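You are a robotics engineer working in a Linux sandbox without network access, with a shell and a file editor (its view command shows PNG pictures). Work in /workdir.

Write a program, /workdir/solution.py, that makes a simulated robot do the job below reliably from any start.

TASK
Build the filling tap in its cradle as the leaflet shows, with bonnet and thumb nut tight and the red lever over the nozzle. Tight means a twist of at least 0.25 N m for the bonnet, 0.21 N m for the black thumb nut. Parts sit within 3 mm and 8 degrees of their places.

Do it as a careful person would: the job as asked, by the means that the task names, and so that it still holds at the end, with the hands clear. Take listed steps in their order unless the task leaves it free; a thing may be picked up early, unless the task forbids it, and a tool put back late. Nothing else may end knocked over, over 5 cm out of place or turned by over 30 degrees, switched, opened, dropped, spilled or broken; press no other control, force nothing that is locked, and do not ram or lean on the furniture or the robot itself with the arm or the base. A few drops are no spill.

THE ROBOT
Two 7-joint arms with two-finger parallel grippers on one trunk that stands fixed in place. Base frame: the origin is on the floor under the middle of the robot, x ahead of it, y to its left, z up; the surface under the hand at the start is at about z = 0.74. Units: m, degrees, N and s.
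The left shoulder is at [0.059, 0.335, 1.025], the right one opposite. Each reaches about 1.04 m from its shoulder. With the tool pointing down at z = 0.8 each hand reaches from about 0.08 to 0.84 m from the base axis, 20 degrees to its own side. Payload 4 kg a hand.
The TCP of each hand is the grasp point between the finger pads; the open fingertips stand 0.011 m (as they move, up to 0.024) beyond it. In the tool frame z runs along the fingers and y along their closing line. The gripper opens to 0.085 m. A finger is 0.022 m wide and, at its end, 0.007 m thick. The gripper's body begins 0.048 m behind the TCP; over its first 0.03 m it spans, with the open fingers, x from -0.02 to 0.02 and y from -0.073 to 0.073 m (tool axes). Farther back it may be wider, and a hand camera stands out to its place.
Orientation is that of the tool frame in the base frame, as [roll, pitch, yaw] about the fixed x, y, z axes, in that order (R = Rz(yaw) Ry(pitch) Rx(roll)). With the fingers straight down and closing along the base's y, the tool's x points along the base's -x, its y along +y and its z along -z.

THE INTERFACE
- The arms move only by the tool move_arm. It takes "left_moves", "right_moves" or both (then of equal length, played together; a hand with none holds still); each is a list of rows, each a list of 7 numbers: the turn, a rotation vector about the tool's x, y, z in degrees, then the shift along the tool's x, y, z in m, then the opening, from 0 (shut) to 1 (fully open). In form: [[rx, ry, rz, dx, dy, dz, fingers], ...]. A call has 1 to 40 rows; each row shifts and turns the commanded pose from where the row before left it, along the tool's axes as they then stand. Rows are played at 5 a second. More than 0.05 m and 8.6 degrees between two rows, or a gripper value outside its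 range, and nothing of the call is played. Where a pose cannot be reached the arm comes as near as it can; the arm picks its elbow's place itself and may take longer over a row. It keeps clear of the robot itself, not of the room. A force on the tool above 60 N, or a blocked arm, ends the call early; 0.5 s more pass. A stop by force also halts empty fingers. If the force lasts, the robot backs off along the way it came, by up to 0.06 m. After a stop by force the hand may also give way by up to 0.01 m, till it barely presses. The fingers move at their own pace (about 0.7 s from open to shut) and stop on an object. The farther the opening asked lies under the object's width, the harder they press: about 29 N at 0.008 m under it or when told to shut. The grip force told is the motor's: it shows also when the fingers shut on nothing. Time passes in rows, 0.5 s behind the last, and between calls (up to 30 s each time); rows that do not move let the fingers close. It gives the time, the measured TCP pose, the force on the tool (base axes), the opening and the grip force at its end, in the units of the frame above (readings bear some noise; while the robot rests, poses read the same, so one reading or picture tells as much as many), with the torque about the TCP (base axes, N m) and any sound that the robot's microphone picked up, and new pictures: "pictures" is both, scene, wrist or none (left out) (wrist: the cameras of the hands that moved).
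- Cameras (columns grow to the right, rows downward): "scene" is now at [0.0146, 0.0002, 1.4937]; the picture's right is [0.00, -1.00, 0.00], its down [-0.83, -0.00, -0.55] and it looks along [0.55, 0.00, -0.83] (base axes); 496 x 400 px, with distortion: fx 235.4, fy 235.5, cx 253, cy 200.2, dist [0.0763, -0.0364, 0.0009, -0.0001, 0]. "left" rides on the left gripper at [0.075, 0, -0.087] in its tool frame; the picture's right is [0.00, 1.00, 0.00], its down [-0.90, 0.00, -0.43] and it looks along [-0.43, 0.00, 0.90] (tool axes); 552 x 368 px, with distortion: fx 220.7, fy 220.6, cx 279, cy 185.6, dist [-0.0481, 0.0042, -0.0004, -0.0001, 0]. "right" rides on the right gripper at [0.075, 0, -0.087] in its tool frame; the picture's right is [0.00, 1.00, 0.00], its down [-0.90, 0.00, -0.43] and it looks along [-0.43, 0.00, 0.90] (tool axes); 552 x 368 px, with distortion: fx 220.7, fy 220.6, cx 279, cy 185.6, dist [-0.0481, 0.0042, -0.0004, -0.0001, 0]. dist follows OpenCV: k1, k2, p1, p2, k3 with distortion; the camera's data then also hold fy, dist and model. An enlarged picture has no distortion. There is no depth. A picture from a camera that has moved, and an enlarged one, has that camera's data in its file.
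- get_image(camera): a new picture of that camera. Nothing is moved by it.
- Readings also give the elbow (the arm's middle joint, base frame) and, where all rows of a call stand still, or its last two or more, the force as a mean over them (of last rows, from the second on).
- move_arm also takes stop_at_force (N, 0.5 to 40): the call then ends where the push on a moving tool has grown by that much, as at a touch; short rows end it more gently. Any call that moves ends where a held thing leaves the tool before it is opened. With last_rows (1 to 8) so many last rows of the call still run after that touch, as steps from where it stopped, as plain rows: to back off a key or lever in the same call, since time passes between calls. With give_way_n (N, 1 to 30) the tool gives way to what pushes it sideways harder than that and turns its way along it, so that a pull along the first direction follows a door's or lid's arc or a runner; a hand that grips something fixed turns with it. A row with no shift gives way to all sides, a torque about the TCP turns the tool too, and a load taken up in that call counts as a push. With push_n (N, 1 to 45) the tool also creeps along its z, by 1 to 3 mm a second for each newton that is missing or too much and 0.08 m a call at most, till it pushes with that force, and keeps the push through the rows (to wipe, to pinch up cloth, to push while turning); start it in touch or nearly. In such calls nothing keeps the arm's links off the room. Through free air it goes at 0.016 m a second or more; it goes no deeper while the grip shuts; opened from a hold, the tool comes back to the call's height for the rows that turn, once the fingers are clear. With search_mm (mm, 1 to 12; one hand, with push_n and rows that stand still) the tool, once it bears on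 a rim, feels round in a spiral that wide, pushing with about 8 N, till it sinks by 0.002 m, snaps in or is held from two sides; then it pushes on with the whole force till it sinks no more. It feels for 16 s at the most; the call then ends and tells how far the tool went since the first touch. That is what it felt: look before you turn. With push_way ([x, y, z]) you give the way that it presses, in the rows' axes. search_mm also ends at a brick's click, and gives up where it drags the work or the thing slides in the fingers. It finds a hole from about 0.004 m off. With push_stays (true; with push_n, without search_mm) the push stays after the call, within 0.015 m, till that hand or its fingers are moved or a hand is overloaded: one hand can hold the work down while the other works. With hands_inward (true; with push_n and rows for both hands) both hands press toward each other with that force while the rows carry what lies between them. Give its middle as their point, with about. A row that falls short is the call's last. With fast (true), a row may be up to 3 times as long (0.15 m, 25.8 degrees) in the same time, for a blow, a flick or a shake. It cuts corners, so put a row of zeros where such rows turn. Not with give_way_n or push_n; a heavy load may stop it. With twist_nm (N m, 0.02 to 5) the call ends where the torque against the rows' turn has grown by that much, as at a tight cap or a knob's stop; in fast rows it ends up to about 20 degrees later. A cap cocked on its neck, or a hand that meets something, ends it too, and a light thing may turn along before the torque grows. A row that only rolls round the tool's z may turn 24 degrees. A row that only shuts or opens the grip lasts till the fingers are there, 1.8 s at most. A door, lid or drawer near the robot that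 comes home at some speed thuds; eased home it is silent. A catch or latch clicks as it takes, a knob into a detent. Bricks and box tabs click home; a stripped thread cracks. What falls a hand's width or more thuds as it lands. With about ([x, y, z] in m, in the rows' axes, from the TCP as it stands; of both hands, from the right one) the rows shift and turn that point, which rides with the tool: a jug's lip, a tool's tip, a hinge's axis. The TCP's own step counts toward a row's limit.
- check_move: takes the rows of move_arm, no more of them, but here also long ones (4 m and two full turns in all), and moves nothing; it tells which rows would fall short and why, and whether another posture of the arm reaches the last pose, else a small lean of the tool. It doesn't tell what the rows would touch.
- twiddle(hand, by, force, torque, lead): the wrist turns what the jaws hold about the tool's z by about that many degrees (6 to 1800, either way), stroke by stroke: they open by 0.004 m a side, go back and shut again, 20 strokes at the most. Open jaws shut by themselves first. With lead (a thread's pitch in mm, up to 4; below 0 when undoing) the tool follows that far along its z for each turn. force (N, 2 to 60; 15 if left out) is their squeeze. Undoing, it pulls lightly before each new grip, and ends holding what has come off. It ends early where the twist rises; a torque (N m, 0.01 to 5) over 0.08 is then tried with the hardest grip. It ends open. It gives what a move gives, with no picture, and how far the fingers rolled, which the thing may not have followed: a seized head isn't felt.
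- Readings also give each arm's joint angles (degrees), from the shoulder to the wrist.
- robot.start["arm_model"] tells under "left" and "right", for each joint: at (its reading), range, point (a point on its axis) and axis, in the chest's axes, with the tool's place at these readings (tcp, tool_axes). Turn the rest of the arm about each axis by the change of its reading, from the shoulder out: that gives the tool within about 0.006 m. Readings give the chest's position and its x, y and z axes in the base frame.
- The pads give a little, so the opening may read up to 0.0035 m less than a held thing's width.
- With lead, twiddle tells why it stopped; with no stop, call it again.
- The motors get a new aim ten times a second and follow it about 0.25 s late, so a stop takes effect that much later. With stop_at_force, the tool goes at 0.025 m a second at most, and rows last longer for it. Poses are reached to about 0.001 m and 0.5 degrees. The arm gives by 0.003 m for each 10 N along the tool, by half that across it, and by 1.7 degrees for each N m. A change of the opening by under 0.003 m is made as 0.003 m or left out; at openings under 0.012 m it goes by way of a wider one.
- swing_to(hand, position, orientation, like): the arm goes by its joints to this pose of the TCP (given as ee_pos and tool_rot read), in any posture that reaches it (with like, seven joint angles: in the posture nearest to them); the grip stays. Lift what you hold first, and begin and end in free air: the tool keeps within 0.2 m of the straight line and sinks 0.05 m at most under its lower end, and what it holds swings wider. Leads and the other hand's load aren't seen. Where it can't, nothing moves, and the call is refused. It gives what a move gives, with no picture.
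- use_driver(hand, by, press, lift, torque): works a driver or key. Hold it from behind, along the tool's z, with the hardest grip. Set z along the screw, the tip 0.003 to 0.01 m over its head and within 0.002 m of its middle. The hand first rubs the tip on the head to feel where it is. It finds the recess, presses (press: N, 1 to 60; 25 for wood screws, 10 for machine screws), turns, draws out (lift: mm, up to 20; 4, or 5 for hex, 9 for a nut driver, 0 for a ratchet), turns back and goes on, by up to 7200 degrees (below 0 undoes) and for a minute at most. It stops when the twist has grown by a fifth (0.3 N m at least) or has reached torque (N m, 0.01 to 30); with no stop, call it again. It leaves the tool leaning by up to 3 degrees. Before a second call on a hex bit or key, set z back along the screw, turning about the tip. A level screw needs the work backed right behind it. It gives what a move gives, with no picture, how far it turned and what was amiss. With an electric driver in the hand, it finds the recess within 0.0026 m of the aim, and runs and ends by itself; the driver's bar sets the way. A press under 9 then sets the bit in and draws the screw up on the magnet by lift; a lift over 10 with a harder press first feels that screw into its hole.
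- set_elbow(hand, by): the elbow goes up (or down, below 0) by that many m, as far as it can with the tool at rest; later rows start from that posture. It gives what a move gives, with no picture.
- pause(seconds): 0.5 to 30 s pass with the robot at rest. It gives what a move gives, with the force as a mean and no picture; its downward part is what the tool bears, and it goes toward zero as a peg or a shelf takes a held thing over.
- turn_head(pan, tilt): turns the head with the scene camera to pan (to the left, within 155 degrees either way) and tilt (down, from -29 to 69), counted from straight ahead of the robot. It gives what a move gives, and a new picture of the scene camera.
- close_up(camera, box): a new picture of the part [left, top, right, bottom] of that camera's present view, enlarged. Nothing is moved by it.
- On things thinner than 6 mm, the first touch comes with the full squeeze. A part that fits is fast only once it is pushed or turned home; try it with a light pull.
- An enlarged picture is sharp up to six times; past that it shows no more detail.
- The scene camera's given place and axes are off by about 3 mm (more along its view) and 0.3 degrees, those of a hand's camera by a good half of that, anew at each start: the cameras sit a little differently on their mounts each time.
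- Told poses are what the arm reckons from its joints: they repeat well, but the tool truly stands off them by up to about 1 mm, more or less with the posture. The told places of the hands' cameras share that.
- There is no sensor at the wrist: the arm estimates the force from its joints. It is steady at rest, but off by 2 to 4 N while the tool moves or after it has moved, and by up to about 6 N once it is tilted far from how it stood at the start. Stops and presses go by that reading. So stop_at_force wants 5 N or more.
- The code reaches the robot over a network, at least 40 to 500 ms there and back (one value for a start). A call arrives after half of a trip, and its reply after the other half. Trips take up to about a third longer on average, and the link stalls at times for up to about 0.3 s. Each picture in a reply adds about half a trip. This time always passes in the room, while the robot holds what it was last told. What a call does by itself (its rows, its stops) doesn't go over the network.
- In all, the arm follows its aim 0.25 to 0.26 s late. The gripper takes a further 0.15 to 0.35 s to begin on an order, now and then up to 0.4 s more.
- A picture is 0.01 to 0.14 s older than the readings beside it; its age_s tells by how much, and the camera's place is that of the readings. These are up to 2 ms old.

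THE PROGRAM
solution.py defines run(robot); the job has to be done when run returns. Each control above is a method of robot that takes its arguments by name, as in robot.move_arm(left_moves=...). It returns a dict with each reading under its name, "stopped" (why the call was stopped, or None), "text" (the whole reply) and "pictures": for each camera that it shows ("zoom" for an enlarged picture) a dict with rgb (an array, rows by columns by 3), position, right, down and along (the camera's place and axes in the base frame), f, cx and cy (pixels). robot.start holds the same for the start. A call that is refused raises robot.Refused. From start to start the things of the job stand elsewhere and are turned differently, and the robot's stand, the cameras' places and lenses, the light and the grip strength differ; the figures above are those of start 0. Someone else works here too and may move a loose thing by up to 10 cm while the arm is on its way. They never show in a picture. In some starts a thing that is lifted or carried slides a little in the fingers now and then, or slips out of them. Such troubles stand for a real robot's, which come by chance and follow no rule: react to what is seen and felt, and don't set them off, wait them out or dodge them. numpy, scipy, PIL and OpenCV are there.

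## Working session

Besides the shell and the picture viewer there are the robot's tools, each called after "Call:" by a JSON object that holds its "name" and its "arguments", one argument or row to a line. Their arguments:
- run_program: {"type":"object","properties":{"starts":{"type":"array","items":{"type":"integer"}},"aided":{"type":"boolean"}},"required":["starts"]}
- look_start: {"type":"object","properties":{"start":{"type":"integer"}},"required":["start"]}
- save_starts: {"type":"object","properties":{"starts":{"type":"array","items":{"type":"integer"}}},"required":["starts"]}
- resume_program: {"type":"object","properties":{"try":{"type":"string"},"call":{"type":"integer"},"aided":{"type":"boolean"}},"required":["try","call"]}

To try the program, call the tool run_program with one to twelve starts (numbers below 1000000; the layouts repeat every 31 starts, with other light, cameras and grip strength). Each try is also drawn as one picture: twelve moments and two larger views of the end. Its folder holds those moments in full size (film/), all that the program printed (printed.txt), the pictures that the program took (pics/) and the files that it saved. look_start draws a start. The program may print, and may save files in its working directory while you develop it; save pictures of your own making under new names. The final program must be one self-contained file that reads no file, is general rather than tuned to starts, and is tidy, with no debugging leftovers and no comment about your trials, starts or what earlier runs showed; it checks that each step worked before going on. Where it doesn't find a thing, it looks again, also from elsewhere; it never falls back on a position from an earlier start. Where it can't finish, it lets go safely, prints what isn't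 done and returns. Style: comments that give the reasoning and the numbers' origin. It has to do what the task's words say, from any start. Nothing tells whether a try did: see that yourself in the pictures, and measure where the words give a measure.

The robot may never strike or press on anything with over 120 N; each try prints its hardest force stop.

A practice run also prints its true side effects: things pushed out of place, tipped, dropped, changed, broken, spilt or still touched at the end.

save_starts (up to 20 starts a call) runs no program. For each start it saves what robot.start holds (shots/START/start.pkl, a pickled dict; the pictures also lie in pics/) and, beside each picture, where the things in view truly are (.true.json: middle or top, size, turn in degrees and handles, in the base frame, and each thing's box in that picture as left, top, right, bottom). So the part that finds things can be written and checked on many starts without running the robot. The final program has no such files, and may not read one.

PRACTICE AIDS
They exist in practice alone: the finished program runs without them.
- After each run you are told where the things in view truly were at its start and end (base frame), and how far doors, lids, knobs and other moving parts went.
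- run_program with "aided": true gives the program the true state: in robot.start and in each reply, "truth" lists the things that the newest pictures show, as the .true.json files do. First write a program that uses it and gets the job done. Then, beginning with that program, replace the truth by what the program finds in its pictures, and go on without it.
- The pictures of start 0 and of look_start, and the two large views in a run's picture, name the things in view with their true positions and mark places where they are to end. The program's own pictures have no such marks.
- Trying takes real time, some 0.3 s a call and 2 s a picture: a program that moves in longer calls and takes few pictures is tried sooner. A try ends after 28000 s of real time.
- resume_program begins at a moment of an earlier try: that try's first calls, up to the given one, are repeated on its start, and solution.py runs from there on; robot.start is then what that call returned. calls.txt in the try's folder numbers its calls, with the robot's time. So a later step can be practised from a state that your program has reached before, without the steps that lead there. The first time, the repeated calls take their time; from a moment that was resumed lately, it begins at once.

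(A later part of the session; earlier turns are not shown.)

```bash
cd /workdir; cat dev/spy.py; cat dev/lk.py dev/vt.py dev/lg.sh dev/sub.py
```

```text
import pickle, time, traceback, os
from PIL import Image, ImageDraw
np.set_printoptions(precision=2,suppress=True,linewidth=220)
class D: pass
D.f=None;D.truth={};D.calls=0;D.clock=0;D.job=None;D.depth=0;D.looks=[];D.n=0;D.t0=time.time();D.last=None;D.states={};D.tag=''
STATE=None;STOP=None;ENTRY=None
def log(*a):
    if D.f is None: D.f=open('dev_log.txt','w')
    print('%4d %6.1f %5.0f'%(D.calls,D.clock,time.time()-D.t0),' '*D.depth,*a,file=D.f,flush=True)
def six(w):
    if w is None: return None
    e=Rotation.from_matrix(w[:3,:3]).as_euler('ZYX',degrees=True);return np.r_[w[:3,3],e]
def rel(w): return None if w is None else six(w if D.job.site is None else inv(D.job.site)@w)
class Spy:
    def __init__(s,r): s.r=r;s.note(r.start)
    def note(s,rep):
        D.clock=rep.get('clock',D.clock);k=0;D.last=rep
        for t in rep.get('truth',[]) or []:
            n=t['name']
            if n=='seat ring': n+=str(k);k+=1
            D.truth[n]=dict(t,at=D.calls)
    def __getattr__(s,n):
        a=getattr(s.r,n)
        if not callable(a) or n=='Refused': return a
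        def f(**k):
            rep=a(**k);D.calls+=1;s.note(rep)
            t=rep['text'];extra=t.split('clock')[0].strip()[:260].replace('\n',' ')
            snd=[l for l in t.split('\n') if 'sound' in l.lower() or 'heard' in l.lower()]
            if n!='close_up':
                side=k.get('hand') or ('left' if 'left_moves' in k else 'right');A=[x for x in D.job.arms if x.side==side][0]
                ro,pi,ya=rep[side+'_tool_rot'];P=pose(*1000*np.array(rep[side+'_ee_pos']),ya,pi,ro)
                if A.casting is not None: P=inv(A.casting)@P
                log('.',n,side[0],len(k.get(side+'_moves',[])),{x:k[x] for x in k if x in('stop_at_force','push_n','twist_nm','search_mm','by','torque')},
                    'tcp',P[:3,3],'h %.1f lean %.1f'%(yaw_of(P),180-tilt_of(P)),'gap %.1f'%(1000*rep[side+'_finger_gap']),'F',np.array(rep[side+'_force']),'Mz %.2f'%rep[side+'_moment'][2],
                    'J',np.array(rep[side+'_joint angles']).round().astype(int),'STOP '+str(rep['stopped'])[:110].replace('stopped in ','').replace('the force on the tool','F').replace('the commanded pose is now the measured one','') if rep['stopped'] else '',extra if not rep['stopped'] else '',*snd)
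            return rep
        return f
def truths(*names):
    c=D.truth.get('valve casting')
    if not c: return
    C=pose(*1000*np.array(c['centre'][:2]),750,c['yaw'])@pose(x=-16.5)
    for n,t in D.truth.items():
        if 'yaw' in t and t['at']>=D.calls-3 and any(x in n for x in names):
            log('  TRUE',n,(inv(C)@[*1000*np.array(t['centre']),1])[:3],'yaw',wrap(t['yaw']-c['yaw']),'tilt',t['tilt'],'z',1000*np.array(t['foot_top_z'])-750,'cast',c['yaw'])
def snapshot(j):
    return dict(site=j.site,err=j.scene_error,active=j.active and j.active.side,parts=[(p.where,p.built) for p in j.parts],
        arms=[dict(casting=a.casting,camera_error=a.camera_error,held=a.held,opening=a.opening,load=a.load and j.parts.index(a.load),pose=a.pose,gap=a.gap) for a in j.arms],
        lens=j.lens and {k:v for k,v in j.lens.items() if k!='rgb'})
def restore(j,s):
    j.site=s['site'];j.scene_error=s['err'];j.lens=dict(s['lens'],rgb=np.zeros((400,496,3)))
    j.active={a.side:a for a in j.arms}.get(s['active'])
    for p,(w,b) in zip(j.parts,s['parts']): p.where,p.built=w,b
    for a,d in zip(j.arms,s['arms']):
        a.casting,a.camera_error,a.held,a.opening=d['casting'],d['camera_error'],d['held'],d['opening'];a.load=None if d['load'] is None else j.parts[d['load']]
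def shape_name(sh):
    for p in D.job.parts:
        if p.shape is sh: return p.name
    return {id(CASTING):'CASTING',id(STEM_END):'STEM_END',id(BOARD_EDGE):'BOARD'}.get(id(sh),'other')
def overlay(v,sh,w,txt):
    im=Image.fromarray(v.rgb.astype(np.uint8));d=ImageDraw.Draw(im);e=v.outline(sh,w)
    if len(e):
        for p,s in zip(v.pixels(carry(w,e[:,:3])),v.agreement(e,w[None],1.5)[0]): d.ellipse([p[0]-.7,p[1]-.7,p[0]+.7,p[1]+.7],fill=(0,255,255) if s>.3 else (255,0,255))
    d.text((3,15),txt,fill=(255,255,0));return im
_fit=fit
def fit(views,shape,guess,spread,frame=None):
    w,s=_fit(views,shape,guess,spread,frame)
    if D.tag!='search':
        D.n+=1;n=shape_name(shape);log('fit#%d'%D.n,n,'%.2f'%s,rel(w),'spread',spread,'pics',[v.index for v in views])
        for k,v in enumerate(views): overlay(v,shape,w,'%s %s %.2f'%(D.tag,n,s)).save('f%03d_%d_%s.jpg'%(D.n,k,D.tag),quality=80)
    return w,s
_init=View.__init__
def init(self,picture,*a,**k):
    _init(self,picture,*a,**k);self.index=len(D.looks)
    D.looks.append(dict(pic=dict(picture,rgb=cv2.imencode('.png',picture['rgb'])[1]),state=snapshot(D.job),tag=D.tag,call=D.calls,truth=D.last.get('truth')))
View.__init__=init
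def trace(cls,name):
    fn=cls.__dict__.get(name)
    if fn is None: return
    static=isinstance(fn,staticmethod);fn=fn.__func__ if static else fn
    def show(x):
        if isinstance(x,Part): return x.name
        if isinstance(x,Arm): return x.side
        if isinstance(x,np.ndarray): return str(rel(x)) if x.shape==(4,4) else '%s'%(x if x.size<7 else x.shape,)
        if isinstance(x,(list,tuple)): return '['+', '.join(show(y) for y in x[:5])+']'
        return '%.2f'%x if isinstance(x,float) else str(x)[:30]
    def g(*a,**k):
        args=a if static else a[1:]
        if name in('build','screw','insert','finish'):
            D.states[D.calls]=(name,show(args),snapshot(D.job));pickle.dump(D.states,open('states.pkl','wb'))
            if STOP and name=='build' and D.job.parts.index(args[0])>=STOP: raise SystemExit
        lost=[p for p in D.job.loose() if p.where is None]
        if name not in('plan','search','survey'): log('>',name,show(args) if name!='insert' and name!='sight' else '')
        D.depth+=1;old,D.tag=D.tag,name
        try: r=fn(*a,**k)
        except Trouble as e: D.depth-=1;D.tag=old;log('TROUBLE',name,e);raise
        D.depth-=1;D.tag=old
        if r is not None: log('<',name,(six(r[0]),r[1]) if name=='look_at_tap' else show([r[0],r[1][:2]] if name=='plan' else r))
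        if name=='search' and lost: log('  found',*['%s %s;'%(p.name,None if p.where is None else rel(p.where)[:4].round().astype(int)) for p in lost])
        if name=='calibrate': log('  casting',six(args[0].casting),'camera',args[0].camera_error,'scene',D.job.scene_error)
        if name=='sight': log('  held',six(args[0].held))
        if name in('look_at_tap','inspect','sight'):
            p=args[0].load if name=='sight' else args[1];truths(p.name.split()[-1] if 'seat' not in p.name else 'seat',*(['ball'] if name!='inspect' else []),*(['red lever'] if p.lead else []))
        return r
    setattr(cls,name,staticmethod(g) if static else g)
for n in 'find_board calibrate search survey inspect fetch sight insert look_at_tap put_in screw line_up build plan reach_down finish press set_down stand_up tighten'.split(): trace(Job,n)
_jinit=Job.__init__
def jinit(self,robot):
    D.job=self;_jinit(self,robot)
Job.__init__=jinit
_run=run
def run(robot):
    R=Spy(robot)
    try:
        if STATE is None: _run(R)
        else:
            import base64
            st,mounts,call=pickle.loads(base64.b64decode(STATE));D.calls=call
            rep=robot.start
            if 'arm_model' not in rep: rep['arm_model']=mounts['model']
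            rep.setdefault('pictures',{})
            for s in('left','right'): rep['pictures'][s]=dict(mounts[s]['lens'],rgb=np.zeros((368,552,3)))
            j=Job(R)
            for a in j.arms: a.mount=mounts[a.side]['mount']
            restore(j,st);ENTRY(j)
    except SystemExit: pass
    except Exception:
        log(traceback.format_exc());print(traceback.format_exc()[-500:])
    j=D.job
    mounts={a.side:dict(mount=a.mount,lens={k:v for k,v in a.lens.items() if k!='rgb'}) for a in j.arms};mounts['model']=robot.start.get('arm_model')
    D.states[D.calls]=('end','',snapshot(j));D.states['mounts']=mounts;pickle.dump(D.states,open('states.pkl','wb'))
    pickle.dump(D.looks,open('looks.pkl','wb'));log('END');print('calls',D.calls,'sim',D.clock,'real %.0f'%(time.time()-D.t0),'built',sum(p.built for p in j.parts))
exec(open('/workdir/dev/vt.py').read())
exec(open('/workdir/src/5_job.py').read())
class FakeArm:
    def __init__(s,d,parts): s.__dict__.update(d);s.load=None if d['load'] is None else parts[d['load']]
    screens=Arm.screens
def looks(run): return pickle.load(open('/workdir/runs/%s/looks.pkl'%run,'rb'))
def job_of(L):
    s=L['state'];j=Job.__new__(Job);j.parts=make_parts();j.site=s['site'];j.stem,j.lever=j.parts[2],j.parts[7]
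    for p,(w,b) in zip(j.parts,s['parts']): p.where,p.built=w,b
    j.arms=[FakeArm(d,j.parts) for d in s['arms']];j.active={'left':j.arms[0],'right':j.arms[1]}.get(s['active']);j.scene_error=s['err']
    return j
def view_of(L,but=None,solids=True):
    j=job_of(L);pic=dict(L['pic'],rgb=cv2.imdecode(L['pic']['rgb'],1));a=j.active
    if pic['position'][2]>1.3: return j,View(pic,j.scene_error)
    return j,View(pic,a.pose[:3,:3]@a.camera_error,a.screens(a.pose)+(j.solids(but=None if but is None else j.parts[but]) if solids else []))
def truth_of(L,name):
    for t in L['truth'] or []:
        if t['name']==name: return t
import sys,pickle,glob,time,re
from PIL import Image,ImageDraw
exec(''.join(open(f).read() for f in sorted(glob.glob('/workdir/src/[1-4]*.py'))))
np.set_printoptions(precision=2,suppress=True,linewidth=200)
def load(g='runs/*/gather.pkl'): return {f.split('/')[1][4:]:pickle.load(open(f,'rb')) for f in sorted(glob.glob(g))}
def view(d,err=None):
    if d['tool'] is None: return View(d['pic'],0 if err is None else err)
    f=union([block(*r) for r in hand_boxes(d['gap'])[:8]])
    return View(d['pic'],0 if err is None else d['tool'][:3,:3]@err,[placed(f,d['tool'])])
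def draw(v,items,txt='',k=1):
    im=Image.fromarray(v.rgb.astype(np.uint8)).resize(tuple(v.size*k),Image.BICUBIC);D=ImageDraw.Draw(im)
    for sh,w in items:
        e=v.outline(sh,w)
        if not len(e): continue
        a=v.agreement(e,w[None],1.5)[0]
        for p,s in zip((v.pixels(carry(w,e[:,:3]))+.5)*k-.5,a): D.ellipse([p[0]-.6,p[1]-.6,p[0]+.6,p[1]+.6],fill=(0,255,255) if s>.3 else (255,0,255))
    D.text((3,3),txt,fill=(255,255,0));return im
def mont(ims,cols,f='/tmp/m.png'):
    w=max(i.width for i in ims);h=max(i.height for i in ims);m=Image.new('RGB',(w*cols,h*((len(ims)+cols-1)//cols)))
    for k,i in enumerate(ims): m.paste(i,(w*(k%cols),h*(k//cols)))
    m.save(f)
def ortho(v,frame,xs,ys,res=.15,step=10):
    a=np.arange(xs[0],xs[1],res);b=np.arange(ys[1],ys[0],-res);X,Y=np.meshgrid(a,b)
    P=carry(frame,np.stack([X,Y,0*X],-1));im=Image.fromarray(np.clip(v.sample(v.rgb,v.pixels(P))*1.4,0,255).astype(np.uint8));D=ImageDraw.Draw(im,'RGBA')
    for x in np.arange(np.ceil(xs[0]/step)*step,xs[1],step): D.line([(x-xs[0])/res,0,(x-xs[0])/res,im.height],fill=(255,255,0,70));D.text(((x-xs[0])/res+2,2),'%d'%x,fill=(255,255,0))
    for y in np.arange(np.ceil(ys[0]/step)*step,ys[1],step): D.line([0,(ys[1]-y)/res,im.width,(ys[1]-y)/res],fill=(255,255,0,70));D.text((2,(ys[1]-y)/res),'%d'%y,fill=(255,255,0))
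    return im
#!/bin/bash
# lg.sh run_dir from_call to_call [width]
awk -v a=$2 -v b=$3 '$1+0>=a && $1+0<=b && $2 ~ /^[0-9.]+$/' /workdir/runs/$1/dev_log.txt | sed -E "s/^ *([0-9]+) +[0-9.]+ +[0-9]+ +/\1 /; s/ +/ /g; s/\. move_arm //; s/\{\} //; s/\{'stop_at_force': 10.0\}/feel/; s/ spread \([^)]*\)//; s/ pics \[[^]]*\]//; s/ J \[[^]]*\]//; s/\((left|right) hand\): //; s/\[ /[/g; s/ \]/]/g" | cut -c1-${4:-170}
def sub(f,a,b):
    f='/workdir/'+f;s=open(f).read(); assert s.count(a)==1,(f,a,s.count(a)); open(f,'w').write(s.replace(a,b))
def between(f,a,b,new):
    f='/workdir/'+f;s=open(f).read(); assert s.count(a)==1,(f,a,s.count(a)); i=s.index(a); j=s.index(b,i+1) if b else len(s); open(f,'w').write(s[:i]+new+s[j:])
```

```bash
cd /workdir && ls runs | tail -30; ls runs/027_start32 | head -30; nproc; free -g
```

```text
015_start0
016_start0
017_start0
018_start0
019_start0
020_start0
021_start0
022_start32
022_start35
022_start37
022_start39
023_start31
023_start33
023_start34
023_start36
023_start38
023_start40
023_start41
023_start42
024_start31
024_start34
024_start38
025_start31
026_start31
027_start31
027_start33
027_start34
027_start37
027_start38
027_start40
2
               total        used        free      shared  buff/cache   available
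Mem:               3           0           3           0           0           3
Swap:              0           0           0ls: cannot access 'runs/027_start32': No such file or directory
```

View /workdir/start0/pics/000_scene.png

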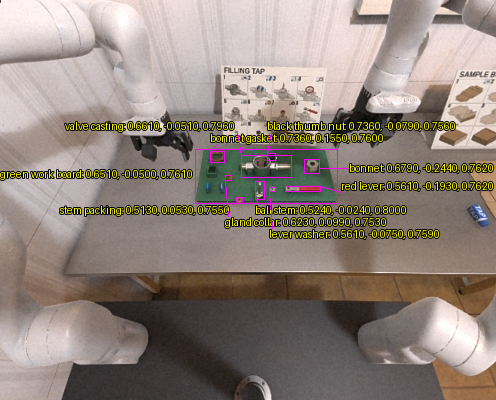

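```bash
cd /workdir && ls runs/027_start40 | head -8; ls runs/027_start40 | tail -12; dev/lg.sh 027_start38 0 130 150 | head -150
```

```text
calls.txt
dev_log.txt
f001_0_find_board.jpg
f002_0_find_board.jpg
f003_0_find_board.jpg
film
film.png
looks.pkl
calls.txt
dev_log.txt
f001_0_find_board.jpg
f002_0_find_board.jpg
f003_0_find_board.jpg
film
film.png
looks.pkl
pics
printed.txt
solution.py
states.pkl
1 . swing_to l 0 tcp [340.1 420.3 1029.8] h 15.2 lean 0.1 gap 85.3 F [2.1 3.3 -2.2] Mz 0.14 
2 . swing_to r 0 tcp [340.3 -419.4 1030.5] h -14.7 lean 0.2 gap 85.3 F [1.6 1.3 -2.3] Mz -0.05 
2 > find_board []
3 . turn_head r 0 tcp [340.3 -419.4 1030.4] h -14.7 lean 0.2 gap 85.3 F [1.4 1.1 -2.1] Mz -0.05 
5 fit#1 BOARD 0.73 [692.09 -66.22 750. 90.12 0. 0.]
5 fit#2 CASTING 0.06 [698.08 -60.96 750. 90.12 0. 0.]
5 fit#3 CASTING 0.63 [711.45 -36.31 750. -89.88 0. 0.]
8 found blue seat ring [-155 -94 16 1]; blue seat ring [-210 -88 16 1]; ball stem [-32 -94 20 152]; red gasket [-189 76 8 0]; bonnet [176 22 0 46]; ye
8 > build [blue seat ring]
8 > put_in [blue seat ring]
8 > fetch [blue seat ring, (2, 4, 4)]
8 < plan [right, [[-154.65 -94.29 46.22 90.77 -6. 180.], [-16.55 -0.74 83.52 90. -6. 180.]]]
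8 > calibrate [right]
9 r 19 tcp [720.9 -51.1 891.7] h 124.0 lean 1.7 gap 60.3 F [0.2 -0.9 1.1] Mz -0.05 
10 fit#4 CASTING 0.58 [-2.17 0. 0.5 -0.2 0. 0.]
11 r 16 tcp [698.3 -42.5 894.6] h 24.1 lean 0.3 gap 60.3 F [2.2 0. -0.2] Mz -0.09 
12 fit#5 CASTING 0.68 [-0.25 0.56 0.07 -0.05 0. 0.]
13 r 14 tcp [708.2 -21.8 894.9] h -75.7 lean 2.2 gap 60.3 F [1.1 0.4 -0.6] Mz -0.08 
14 fit#6 CASTING 0.59 [0.17 -1.31 0.01 -0.16 0. 0.]
14 < plan [right, [[-0.86 -0.55 76.43 119.86 -3. 180.]]]
15 r 15 tcp [710.9 -35.6 895.6] h 30.1 lean 3.4 gap 60.3 F [-0.7 0.4 -1.1] Mz -0.13 
16 r 19 feel tcp [710.4 -36.1 826.2] h 30.0 lean 3.1 gap 60.3 F [1.2 -0.2 2.4] Mz -0.03 STOP row 17 F changed by as much as was asked; the commanded p
17 r 5 feel tcp [710.9 -35. 826.2] h 30.1 lean 3.1 gap 60.3 F [0.2 2. 2.3] Mz -0.10 STOP row 3 F changed by as much as was asked; the commanded pose n
17 casting [710.96 -35.42 749.77 -90.02 0. 0.] camera [-0.77 -1.07 0.43] scene [-0.49 0.9 -0.23]
17 > inspect [right, blue seat ring, [-153.75 -93.8 46.45 90.77 -6. 180.]]
18 r 13 tcp [-139.99 -98.2 143.93] h 162.9 lean 0.3 gap 13.3 F [1.5 0.4 -0.4] Mz -0.03 
20 r 11 tcp [-154.79 -109.6 143.03] h 87.8 lean 0.5 gap 13.3 F [1. -0.7 0.4] Mz -0.08 
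21 fit#7 blue seat ring 0.57 [-155.3 -93.93 16. 0.07 0. 0.]
21 fit#8 blue seat ring 0.57 [-155.3 -93.93 16. 0.01 0. 0.]
21 fit#9 blue seat ring 0.66 [-155.34 -93.74 16.97 -0.09 -0.07 4.83]
22 fit#10 ball stem 0.35 [-31.83 -95.11 20.2 160.84 0. 0.]
22 fit#11 brown collar 0.61 [-7.67 -147.39 0. -0. 0. 0.]
22 TRUE seat ring0 [-209.5 -94. 16.] yaw 0.0 tilt 3 z [-1. 33.] cast -90.0
22 TRUE seat ring1 [-154.5 -94. 16.] yaw 0.0 tilt 3 z [-1. 33.] cast -90.0
22 < plan [right, [[-155.38 -96.61 46.57 89.91 -7.83 179.93], [-16.55 -0.37 83.04 90. -3. 180.]]]
22 > reach_down [right, [-155.38 -96.61 46.57 89.91 -7.83 179.93], 13.20]
23 r 3 tcp [-154.49 -97.4 144.83] h 90.2 lean 7.9 gap 13.3 F [0.6 0.7 0.5] Mz -0.07 
24 r 21 feel tcp [-154.49 -97.8 46.23] h 90.1 lean 7.9 gap 13.3 F [0.2 1.6 3.] Mz -0.04 
25 r 2 tcp [-154.69 -97.6 46.63] h 90.1 lean 7.9 gap 5.2 F [0.4 1.8 3.2] Mz -0.04 
25 < fetch [right, [-36.95 -727.43 -696.47 89.88 0. 0.]]
25 > insert 
25 > sight 
26 r 14 tcp [-15.81 -26.66 165.53] h 89.8 lean 3.0 gap 4.7 F [2.2 0.8 0.4] Mz -0.07 
27 fit#12 blue seat ring 0.53 [-15.73 -25.96 135.66 -0.32 0.1 0.]
27 fit#13 blue seat ring 0.54 [-15.48 -25.22 137.78 0.59 1.34 -4.63]
28 fit#14 CASTING 0.66 [-0.06 -0.03 0. -0.1 0. 0.]
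28 < sight [[-16.81 -0.66 107.27 89.9 -3. 180.], [-16.81 -0.66 83.17 89.9 -3. 180.]]
28 held [-0.9 0.19 29.86 90. 0. 177.]
28 TRUE seat ring0 [-209.5 -94. 16.] yaw 0.0 tilt 3 z [-1. 33.] cast -90.0
28 TRUE seat ring1 [-15.5 -26. 135.] yaw 0.0 tilt 8 z [117. 153.] cast -90.0
28 TRUE ball stem [-31.5 -95. 50.] yaw 69.0 tilt 0 z [0. 101.] cast -90.0
29 r 2 tcp [-17.22 -0.97 165.73] h 89.9 lean 3.6 gap 4.7 F [2.2 0.3 -1.1] Mz -0.04 
30 r 13 feel tcp [-16.92 -1.27 106.83] h 89.9 lean 3.1 gap 4.7 F [1.6 -1.2 0.1] Mz 0.04 
31 r 6 feel tcp [-17.32 -1.17 82.83] h 89.9 lean 3.1 gap 4.7 F [1.1 -0.2 -0.5] Mz 0.00 
32 r 2 tcp [-17.32 -1.07 83.13] h 89.9 lean 3.1 gap 14.0 F [1.3 -0.4 -0.4] Mz -0.01 
32 > look_at_tap [right, blue seat ring]
33 r 8 tcp [-16.91 -14.37 145.13] h 89.4 lean 0.4 gap 14.0 F [3.8 -1. -1.2] Mz 0.02 
35 r 14 tcp [-1.12 2.74 144.33] h -171.0 lean 1.9 gap 14.0 F [0.9 0.6 1.9] Mz 0.00 
36 fit#15 blue seat ring 0.39 [-17.07 1.46 26.6 0.22 -0.44 2.]
36 fit#16 blue seat ring 0.43 [-17.44 0.6 26.79 -0.54 1.09 9.11]
36 < look_at_tap (array([-17.07, 1.42, 26.6 , 0.36, -0.44, 2.]), 0.39204374350024335)
36 TRUE seat ring0 [-209.5 -94. 16.] yaw 0.0 tilt 3 z [-1. 33.] cast -90.0
36 TRUE seat ring1 [-16.5 1. 27.] yaw 0.0 tilt 11 z [8. 45.] cast -90.0
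36 TRUE ball stem [-31.5 -95. 50.] yaw 69.0 tilt 0 z [0. 101.] cast -90.0
36 > build [blue seat ring]
36 > put_in [blue seat ring]
36 > fetch [blue seat ring, (2, 4, 4)]
36 < plan [right, [[-210.31 -88.91 46.74 90.7 -10. 180.], [16.55 -1.25 84.04 90. -10. 180.]]]
36 > inspect [right, blue seat ring, [-210.31 -88.91 46.74 90.7 -10. 180.]]
37 r 7 tcp [-196.09 -92.61 144.03] h 161.6 lean 6.8 gap 14.0 F [1.7 1.9 0.6] Mz -0.10 
39 r 14 tcp [-210.99 -101.92 143.83] h 86.4 lean 7.5 gap 14.0 F [-0.6 2.6 -0.4] Mz -0.12 
40 fit#17 blue seat ring 0.46 [-209.93 -93.93 16. -0.52 0. 0.]
40 fit#18 blue seat ring 0.46 [-209.93 -93.93 16. -0.49 0. 0.]
40 fit#19 blue seat ring 0.54 [-210.41 -93.66 17.47 -0.13 0.33 5.46]
41 TRUE seat ring0 [-209.5 -94. 16.] yaw 0.0 tilt 3 z [-1. 33.] cast -90.0
41 TRUE seat ring1 [-16.5 1. 27.] yaw 0.0 tilt 11 z [8. 45.] cast -90.0
41 < plan [right, [[-210.24 -96.86 47.04 89.82 -8.46 -179.67], [16.55 -0.37 83.04 90. -3. 180.]]]
41 > reach_down [right, [-210.24 -96.86 47.04 89.82 -8.46 -179.67], 13.20]
42 r 5 tcp [-210.09 -97.02 145.23] h 89.8 lean 9.7 gap 14.0 F [0.7 0.6 0.3] Mz 0.18 
43 r 21 feel tcp [-210.29 -97.32 45.83] h 89.9 lean 8.5 gap 14.0 F [2.2 0.8 1.2] Mz -0.17 
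44 r 2 tcp [-210.19 -97.22 46.03] h 89.9 lean 8.5 gap 4.7 F [2.2 0.6 1.6] Mz -0.13 
44 < fetch [right, [-36.88 -694.33 -696.47 89.88 0. 0.]]
44 > insert 
44 > sight 
45 r 16 tcp [17.49 -25.56 164.23] h 90.1 lean 3.0 gap 4.7 F [1.5 2.2 0.2] Mz -0.10 
46 fit#20 blue seat ring 0.56 [17.41 -26.59 135.44 -0.02 0.1 0.]
46 fit#21 blue seat ring 0.62 [17.35 -23.83 139.05 -0.37 -0.02 -8.33]
47 fit#22 CASTING 0.61 [-0.27 -0.02 0. -0.15 0. 0.]
47 < sight [[16.25 0.93 106.19 89.85 -3. 180.], [16.25 0.93 82.09 89.85 -3. 180.]]
47 held [-2.5 0.03 28.7 90. -0. 177.]
47 TRUE seat ring0 [18.5 -26. 134.] yaw 0.0 tilt 8 z [116. 152.] cast -90.0
47 TRUE seat ring1 [-16.5 1. 27.] yaw 0.0 tilt 11 z [8. 45.] cast -90.0
47 TRUE ball stem [-31.5 -95. 50.] yaw 69.0 tilt 0 z [0. 101.] cast -90.0
48 r 2 tcp [16.58 1.34 163.73] h 90.1 lean 2.9 gap 4.7 F [1.3 0.7 -0.4] Mz 0.13 
49 r 13 feel tcp [16.18 1.04 106.43] h 90.1 lean 2.9 gap 4.7 F [3.5 -0.3 1.4] Mz -0.10 
50 r 6 feel tcp [16.48 0.04 82.53] h 90.1 lean 3.0 gap 4.7 F [2.5 -0.4 -0.2] Mz -0.01 
51 r 2 tcp [16.38 -0.06 82.63] h 90.1 lean 3.0 gap 14.0 F [2.5 -0.1 0.] Mz -0.04 
51 > look_at_tap [right, blue seat ring]
52 r 8 tcp [16.79 -14.46 143.73] h 89.2 lean 0.1 gap 14.0 F [1.8 -0.7 -1.3] Mz -0.08 
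54 r 14 tcp [31.58 1.95 144.63] h -170.5 lean 0.1 gap 14.0 F [1.3 1.3 -0.3] Mz -0.06 
55 fit#23 blue seat ring 0.38 [17.17 -0.39 25. 0.51 0.13 1.39]
55 fit#24 blue seat ring 0.40 [17.38 -0.2 23.87 0.33 -0.31 9.17]
55 < look_at_tap (array([17.17, -0.35, 25. , 0.64, 0.13, 1.39]), 0.37641419900316014)
55 TRUE seat ring0 [17.5 0. 27.] yaw 0.0 tilt 8 z [9. 45.] cast -90.0
55 TRUE seat ring1 [-16.5 1. 27.] yaw 0.0 tilt 11 z [8. 45.] cast -90.0
55 TRUE ball stem [-31.5 -95. 50.] yaw 69.0 tilt 0 z [0. 101.] cast -90.0
55 > build [ball stem]
55 > put_in [ball stem]
55 > fetch [ball stem, (2, 4, 4)]
55 < plan [right, [[-31.95 -95.46 105.98 70.84 -3. 180.], [0. -0.37 110.98 90. -3. 180.]]]
55 > inspect [right, ball stem, [-31.95 -95.46 105.98 70.84 -3. 180.]]
56 r 7 tcp [-19.89 -104.47 144.43] h 143.8 lean 0.2 gap 16.9 F [1.7 0.1 -0.4] Mz 0.04 
58 r 11 tcp [-37.59 -108.57 144.33] h 68.8 lean 0.2 gap 16.9 F [1.8 1.7 -0.4] Mz 0.03 
59 fit#25 ball stem 0.49 [-32.3 -95.13 20.2 162.63 0. 0.]
59 fit#26 ball stem 0.46 [-32.29 -95.14 20.2 -177.17 0. 0.]
59 fit#27 ball stem 0.46 [-32.3 -95.14 20.2 -149.62 0. 0.]
59 fit#28 ball stem 0.46 [-32.31 -95.13 20.2 -129.36 0. 0.]
59 fit#29 ball stem 0.51 [-32.3 -95.15 20.2 -110.38 0. 0.]
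59 fit#30 ball stem 0.45 [-32.32 -95.12 20.2 -83.69 0. 0.]
59 fit#31 ball stem 0.44 [-32.3 -95.13 20.2 -62.32 0. 0.]
59 fit#32 ball stem 0.47 [-32.31 -95.13 20.2 -38.96 0. 0.]
59 fit#33 ball stem 0.51 [-32.3 -95.15 20.2 -110.38 0. 0.]
59 fit#34 ball stem 0.53 [-32.31 -95.12 20.81 -110.41 -0.03 0.02]
60 fit#35 brown collar 0.52 [-7.28 -147.56 0. -0. 0. 0.]
60 fit#36 red lever 0.57 [103.08 -100.06 8. -0.06 0. 0.]
60 fit#37 washer 0.81 [39.94 -100.11 8. -0. 0. 0.]
60 TRUE ball stem [-31.5 -95. 50.] yaw 69.0 tilt 0 z [0. 101.] cast -90.0
60 TRUE stem packing [-245.5 59. 5.] yaw 65.0 tilt 0 z [0. 10.] cast -90.0
60 < plan [right, [[-31.96 -95.28 105.98 159.62 -3. 180.], [0. -0.37 110.98 90. -3. 180.]]]
60 > reach_down [right, [-31.96 -95.28 105.98 159.62 -3. 180.], 16.00]
61 r 13 tcp [-31.99 -94.97 144.43] h 159.8 lean 2.9 gap 16.9 F [0.3 -0.1 -0.8] Mz -0.03 
62 r 9 feel tcp [-31.49 -95.47 105.03] h 159.7 lean 2.9 gap 16.9 F [2. 0.3 1.6] Mz -0.01 
63 r 2 tcp [-31.39 -95.57 105.73] h 159.8 lean 3.1 gap 8.1 F [1.2 -0.1 2.] Mz -0.02 
63 < fetch [right, [-36.91 -710.88 -724.57 -90.12 0. 0.]]
63 > insert 
63 > sight 
64 r 21 tcp [-0.01 -26.26 224.73] h 90.0 lean 3.0 gap 8.1 F [2.5 0.5 -3.4] Mz 0.05 
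65 fit#38 ball stem 0.47 [0.09 -25.89 139.19 179.87 0.2 -0.]
65 fit#39 ball stem 0.52 [-0.1 -25.18 142.08 179.02 -0.09 1.]
66 fit#40 CASTING 0.61 [-0.08 0.22 0. -0.13 0. 0.]
66 < sight [[0.06 -0.15 167.14 89.87 -3. 180.], [0.06 -0.15 110.74 89.87 -3. 180.]]
66 held [-4.11 -0.14 85.45 -90. 0. -177.]
66 TRUE ball stem [1.5 -25. 170.] yaw 0.0 tilt 0 z [120. 221.] cast -90.0
66 TRUE stem packing [-245.5 59. 5.] yaw 65.0 tilt 0 z [0. 10.] cast -90.0
67 r 2 tcp [0.58 -0.26 225.83] h 89.6 lean 6.2 gap 8.1 F [-0.2 1.1 -1.3] Mz -0.10 
68 r 13 feel tcp [-0.22 0.24 167.13] h 89.8 lean 3.2 gap 8.1 F [0.5 1. -2.7] Mz -0.02 
69 r 13 feel tcp [0.08 -0.16 110.83] h 89.8 lean 3.2 gap 8.1 F [0. -0.6 1.4] Mz 0.16 
70 r 2 tcp [0.08 -0.16 110.93] h 90.3 lean 3.2 gap 13.3 F [0.5 -0.6 1.3] Mz 0.16 
70 > look_at_tap [right, ball stem]
71 r 6 tcp [-0.31 -15.66 143.53] h 89.5 lean 0.3 gap 13.3 F [2.6 0.7 -0.6] Mz -0.16 
```

```bash
cd /workdir && grep -h "STOP" runs/02[4-7]*/dev_log.txt | sed -E 's/.*STOP //; s/row [0-9]+//; s/[0-9.]+/N/g' | sort | uniq -c | sort -rn | head; grep -h "STOP.*\(left the\|slip\|held\)" runs/02[4-7]*/dev_log.txt | cut -c1-300; for r in 027_start38 027_start40 027_start31; do echo $r; grep "TRUE ball" runs/$r/dev_log.txt | awk '$1>60' | sed -E 's/ +/ /g' | cut -c1-110 | awk 'NR%2==0' | tail -9; done; dev/lg.sh 027_start38 96 135 150 | grep -v "TRUE\|fit#" | head -60
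```

```text
     15  (right hand): F changed by as much as was asked; the commanded pose now l 
      9  (left hand): F changed by as much as was asked; the commanded pose now li 
      5 stopped in  (left hand): the force on the tool changed by as much as was asked; the commanded pose now lies on the row's line, as far along as the tool got 
      5  (right hand): F changed by as much as was asked; the commanded pose now  
      5  (left hand): F changed by as much as was asked; the commanded pose now l 
      4 stopped in  (right hand): the force on the tool changed by as much as was asked; the commanded pose now lies on the row's line, as far along as the tool got 
      3  (right hand): the torque grew by the amount asked; the commanded pose is now the measured on 
      1 stopped in  (right hand): the held thing left the tool; the commanded pose is now the measured one 
      1  (right hand): the torque grew by the amount asked;  
      1  (right hand): the held thing left the tool;  
  30   78.8    91      . move_arm r 14 {} tcp [-154.72  -94.02  104.38] h 90.1 lean 1.7 gap 0.0 F [-0.4  2.3 -0.7] Mz -0.17 J [ 38  64 -13  36  10  82 -45] STOP stopped in row 4 (right hand): the held thing left the tool; the commanded pose is now the measured one 
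  45  106.2   160      . move_arm r 16 {} tcp [-210.39  -95.74  103.98] h 89.9 lean 2.8 gap 0.0 F [0.1 0.5 0.2] Mz -0.04 J [ 42  69 -19  26  20  85 -50] STOP row 4 (right hand): the held thing left the tool;  
  78  178.4   318     . move_arm l 3 {'push_n': 10, 'search_mm': 3} tcp [13.47 10.12 81.43] h 88.8 lean 6.3 gap 4.8 F [-0.7 -0.1 -0.5] Mz -0.08 J [ 28  73  -4  18  -3  89 -28] STOP row 3 (left hand): it sank and bears again, or is held from two sides; the commanded pose is now th 
  32   79.9   123      . move_arm l 15 {} tcp [-155.62  -94.14  117.88] h 90.1 lean 0.1 gap 0.0 F [-1.1  1.  -0.9] Mz -0.07 J [  1  40 -18  86  13  57 -23] STOP row 6 (left hand): the held thing left the tool;  
027_start38
 74 167.3 256 TRUE ball stem [ 0.5 1. 55. ] yaw 0.0 tilt 0 z [ 5. 106.] cast -90.0
 104 230.7 346 TRUE ball stem [ 0.5 1. 55. ] yaw 0.0 tilt 0 z [ 5. 106.] cast -90.0
 129 283.4 457 TRUE ball stem [ 0.5 0. 55. ] yaw 0.0 tilt 0 z [ 5. 106.] cast -90.0
027_start40
027_start31
 84 186.9 335 TRUE ball stem [ -10.5 -138. 50. ] yaw -64.0 tilt 0 z [ 0. 101.] cast -90.0
 96 211.2 366 TRUE ball stem [ 0.5 -27. 171. ] yaw -91.0 tilt 0 z [121. 222.] cast -90.0
 123 289.4 637 TRUE ball stem [ 0.5 -28. 169. ] yaw -89.0 tilt 1 z [119. 220.] cast -90.0
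96 < sight [[-24.84 8.34 139.04 77.02 -10.68 -178.38], [-24.96 7.95 97.04 77.06 -10.68 -178.38]]
96 held [-6.76 26.83 25.98 91.97 1.99 169.38]
97 l 3 tcp [-25.37 8.23 145.51] h 77.3 lean 10.9 gap 6.0 F [0.3 0. -0.4] Mz 0.14 
98 l 3 feel tcp [-25.27 8.13 137.31] h 76.8 lean 10.9 gap 6.0 F [0.2 0.9 -0.5] Mz 0.06 
99 l 10 feel tcp [-26.07 8.23 95.61] h 76.9 lean 10.9 gap 6.0 F [3.5 1.3 -1.4] Mz 0.10 
100 l 2 tcp [-25.97 8.33 95.21] h 76.9 lean 10.9 gap 14.0 F [3.8 1.6 -1.3] Mz 0.02 
100 > look_at_tap [left, red gasket]
101 l 8 tcp [-2.92 -13.92 142.11] h 78.3 lean 5.0 gap 14.0 F [2.1 1.7 -0.2] Mz -0.07 
103 l 15 tcp [-13.98 5.6 141.71] h -22.0 lean 6.8 gap 14.0 F [1.5 1.8 0.4] Mz 0.00 
104 < look_at_tap (array([-1.18, -0.01, 51.38, 0.25, 8.64, 1.64]), 0.5850189696706779)
104 > build [bonnet]
104 > put_in [bonnet]
104 > fetch [bonnet, (6, 4, 4)]
104 < plan [right, [[175.79 21.93 35.19 135.65 -3. 180.], [0.2 -0.12 91.19 150. -3. 180.]]]
105 l 20 tcp [-456.34 -369.58 278.71] h 104.8 lean 0.1 gap 14.0 F [2. 1.2 0.3] Mz -0.14 
105 > inspect [right, bonnet, [175.79 21.93 35.19 135.65 -3. 180.]]
106 r 13 tcp [168.98 9.49 143.93] h 62.5 lean 0.2 gap 52.5 F [0.2 -1.1 0.1] Mz -0.02 
108 r 11 tcp [187.08 13.29 144.13] h 137.2 lean 0.2 gap 52.5 F [2.2 1.6 -0.4] Mz 0.08 
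110 < plan [right, [[176.01 21.49 35.19 135.55 -3. 180.], [0.2 -0.12 91.19 150. -3. 180.]]]
110 > reach_down [right, [176.01 21.49 35.19 135.55 -3. 180.], 52.10]
111 r 2 tcp [175.58 22.19 144.63] h 135.7 lean 3.0 gap 52.5 F [-0.2 -0.1 -0.6] Mz 0.06 
112 r 23 feel tcp [176.68 21.39 34.13] h 135.7 lean 3.0 gap 52.5 F [2.6 0.5 1.7] Mz -0.01 
113 r 2 tcp [176.58 21.49 34.73] h 135.7 lean 3.0 gap 43.9 F [2. 0.9 1.4] Mz -0.04 
113 < fetch [right, [-36.91 -710.88 -693.77 149.88 0. 0.]]
113 > insert 
113 > sight 
114 r 14 tcp [40.19 -23.35 147.43] h 149.7 lean 3.0 gap 43.9 F [2.3 -0.3 -2.4] Mz 0.08 
117 < sight [[0.42 -0.73 144.73 149.87 -3. 180.], [0.42 -0.73 90.73 149.87 -3. 180.]]
117 held [-0.81 0.23 34.73 90. 0. 177.]
118 r 3 tcp [0.48 -0.36 146.73] h 150.0 lean 2.9 gap 43.9 F [1.9 -1.2 -1.6] Mz 0.06 
119 r 2 feel tcp [0.78 -0.46 145.23] h 150.1 lean 3.0 gap 43.9 F [0.5 0.4 -1.3] Mz 0.08 
120 r 12 feel tcp [0.88 -0.56 93.43] h 150.1 lean 3.3 gap 43.9 F [0.9 0.1 1.9] Mz 0.03 
121 r 2 tcp [1.18 -0.76 95.03] h 150.1 lean 3.0 gap 43.9 F [0.9 1.1 -2.5] Mz 0.02 
122 r 12 {'push_n': 10} tcp [0.68 -0.36 90.93] h 150.0 lean 3.2 gap 43.9 F [-0.6 0. 5.8] Mz -0.07 
123 r 2 feel tcp [0.58 -0.26 90.93] h 150.0 lean 3.2 gap 43.9 F [-1.3 -0.5 5.7] Mz -0.06 
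124 r 16 {'push_n': 6, 'twist_nm': 0.2} tcp [0.78 -0.96 90.83] h 45.1 lean 2.1 gap 43.9 F [2.3 3.8 -1.4] Mz 0.11 STOP row 10 the torque grew by the am
125 r 2 tcp [0.78 -0.96 89.83] h 44.6 lean 2.4 gap 49.7 F [1.2 2.7 -0.2] Mz 0.12 
125 > look_at_tap [right, bonnet]
126 r 7 tcp [-10.81 -10.96 144.13] h 45.1 lean 0.5 gap 49.7 F [2. 1.4 -1.9] Mz -0.04 
128 r 14 tcp [13.39 -8.26 143.53] h 144.8 lean 0.2 gap 49.7 F [2.9 0.7 -0.7] Mz 0.06 
129 < look_at_tap (array([0.37, -0.38, 54.61, 14.6 , 0.11, 0.01]), 0.5761356148788536)
129 > screw [bonnet]
129 > reach_down [right, [0.37 -0.38 91.75 -135.54 0. 180.], 54.10]
130 r 11 tcp [0.58 -0.36 143.33] h -135.3 lean 1.5 gap 54.3 F [1.2 -0.8 -1.2] Mz 0.05 
131 r 12 feel tcp [0.68 -0.56 92.63] h -135.4 lean 0.3 gap 54.3 F [1.5 0.2 0.2] Mz -0.01 
132 r 2 tcp [-0.02 0.04 92.73] h -135.3 lean 0.3 gap 43.9 F [-1.4 0.7 2.8] Mz -0.02 
133 r 22 {'push_n': 6, 'twist_nm': 0.2} tcp [0.08 -0.06 92.63] h -160.9 lean 0.3 gap 43.9 F [-0.7 0.9 2.1] Mz 0.01 STOP row 4 the torque grew by the a
134 r 2 tcp [0.08 0.04 92.53] h -160.4 lean 0.3 gap 49.7 F [1.2 0. 2.4] Mz 0.06 
135 r 2 tcp [0.08 -0.06 92.53] h -160.5 lean 0.3 gap 43.9 F [1.3 -0.4 2.5] Mz 0.04 
```

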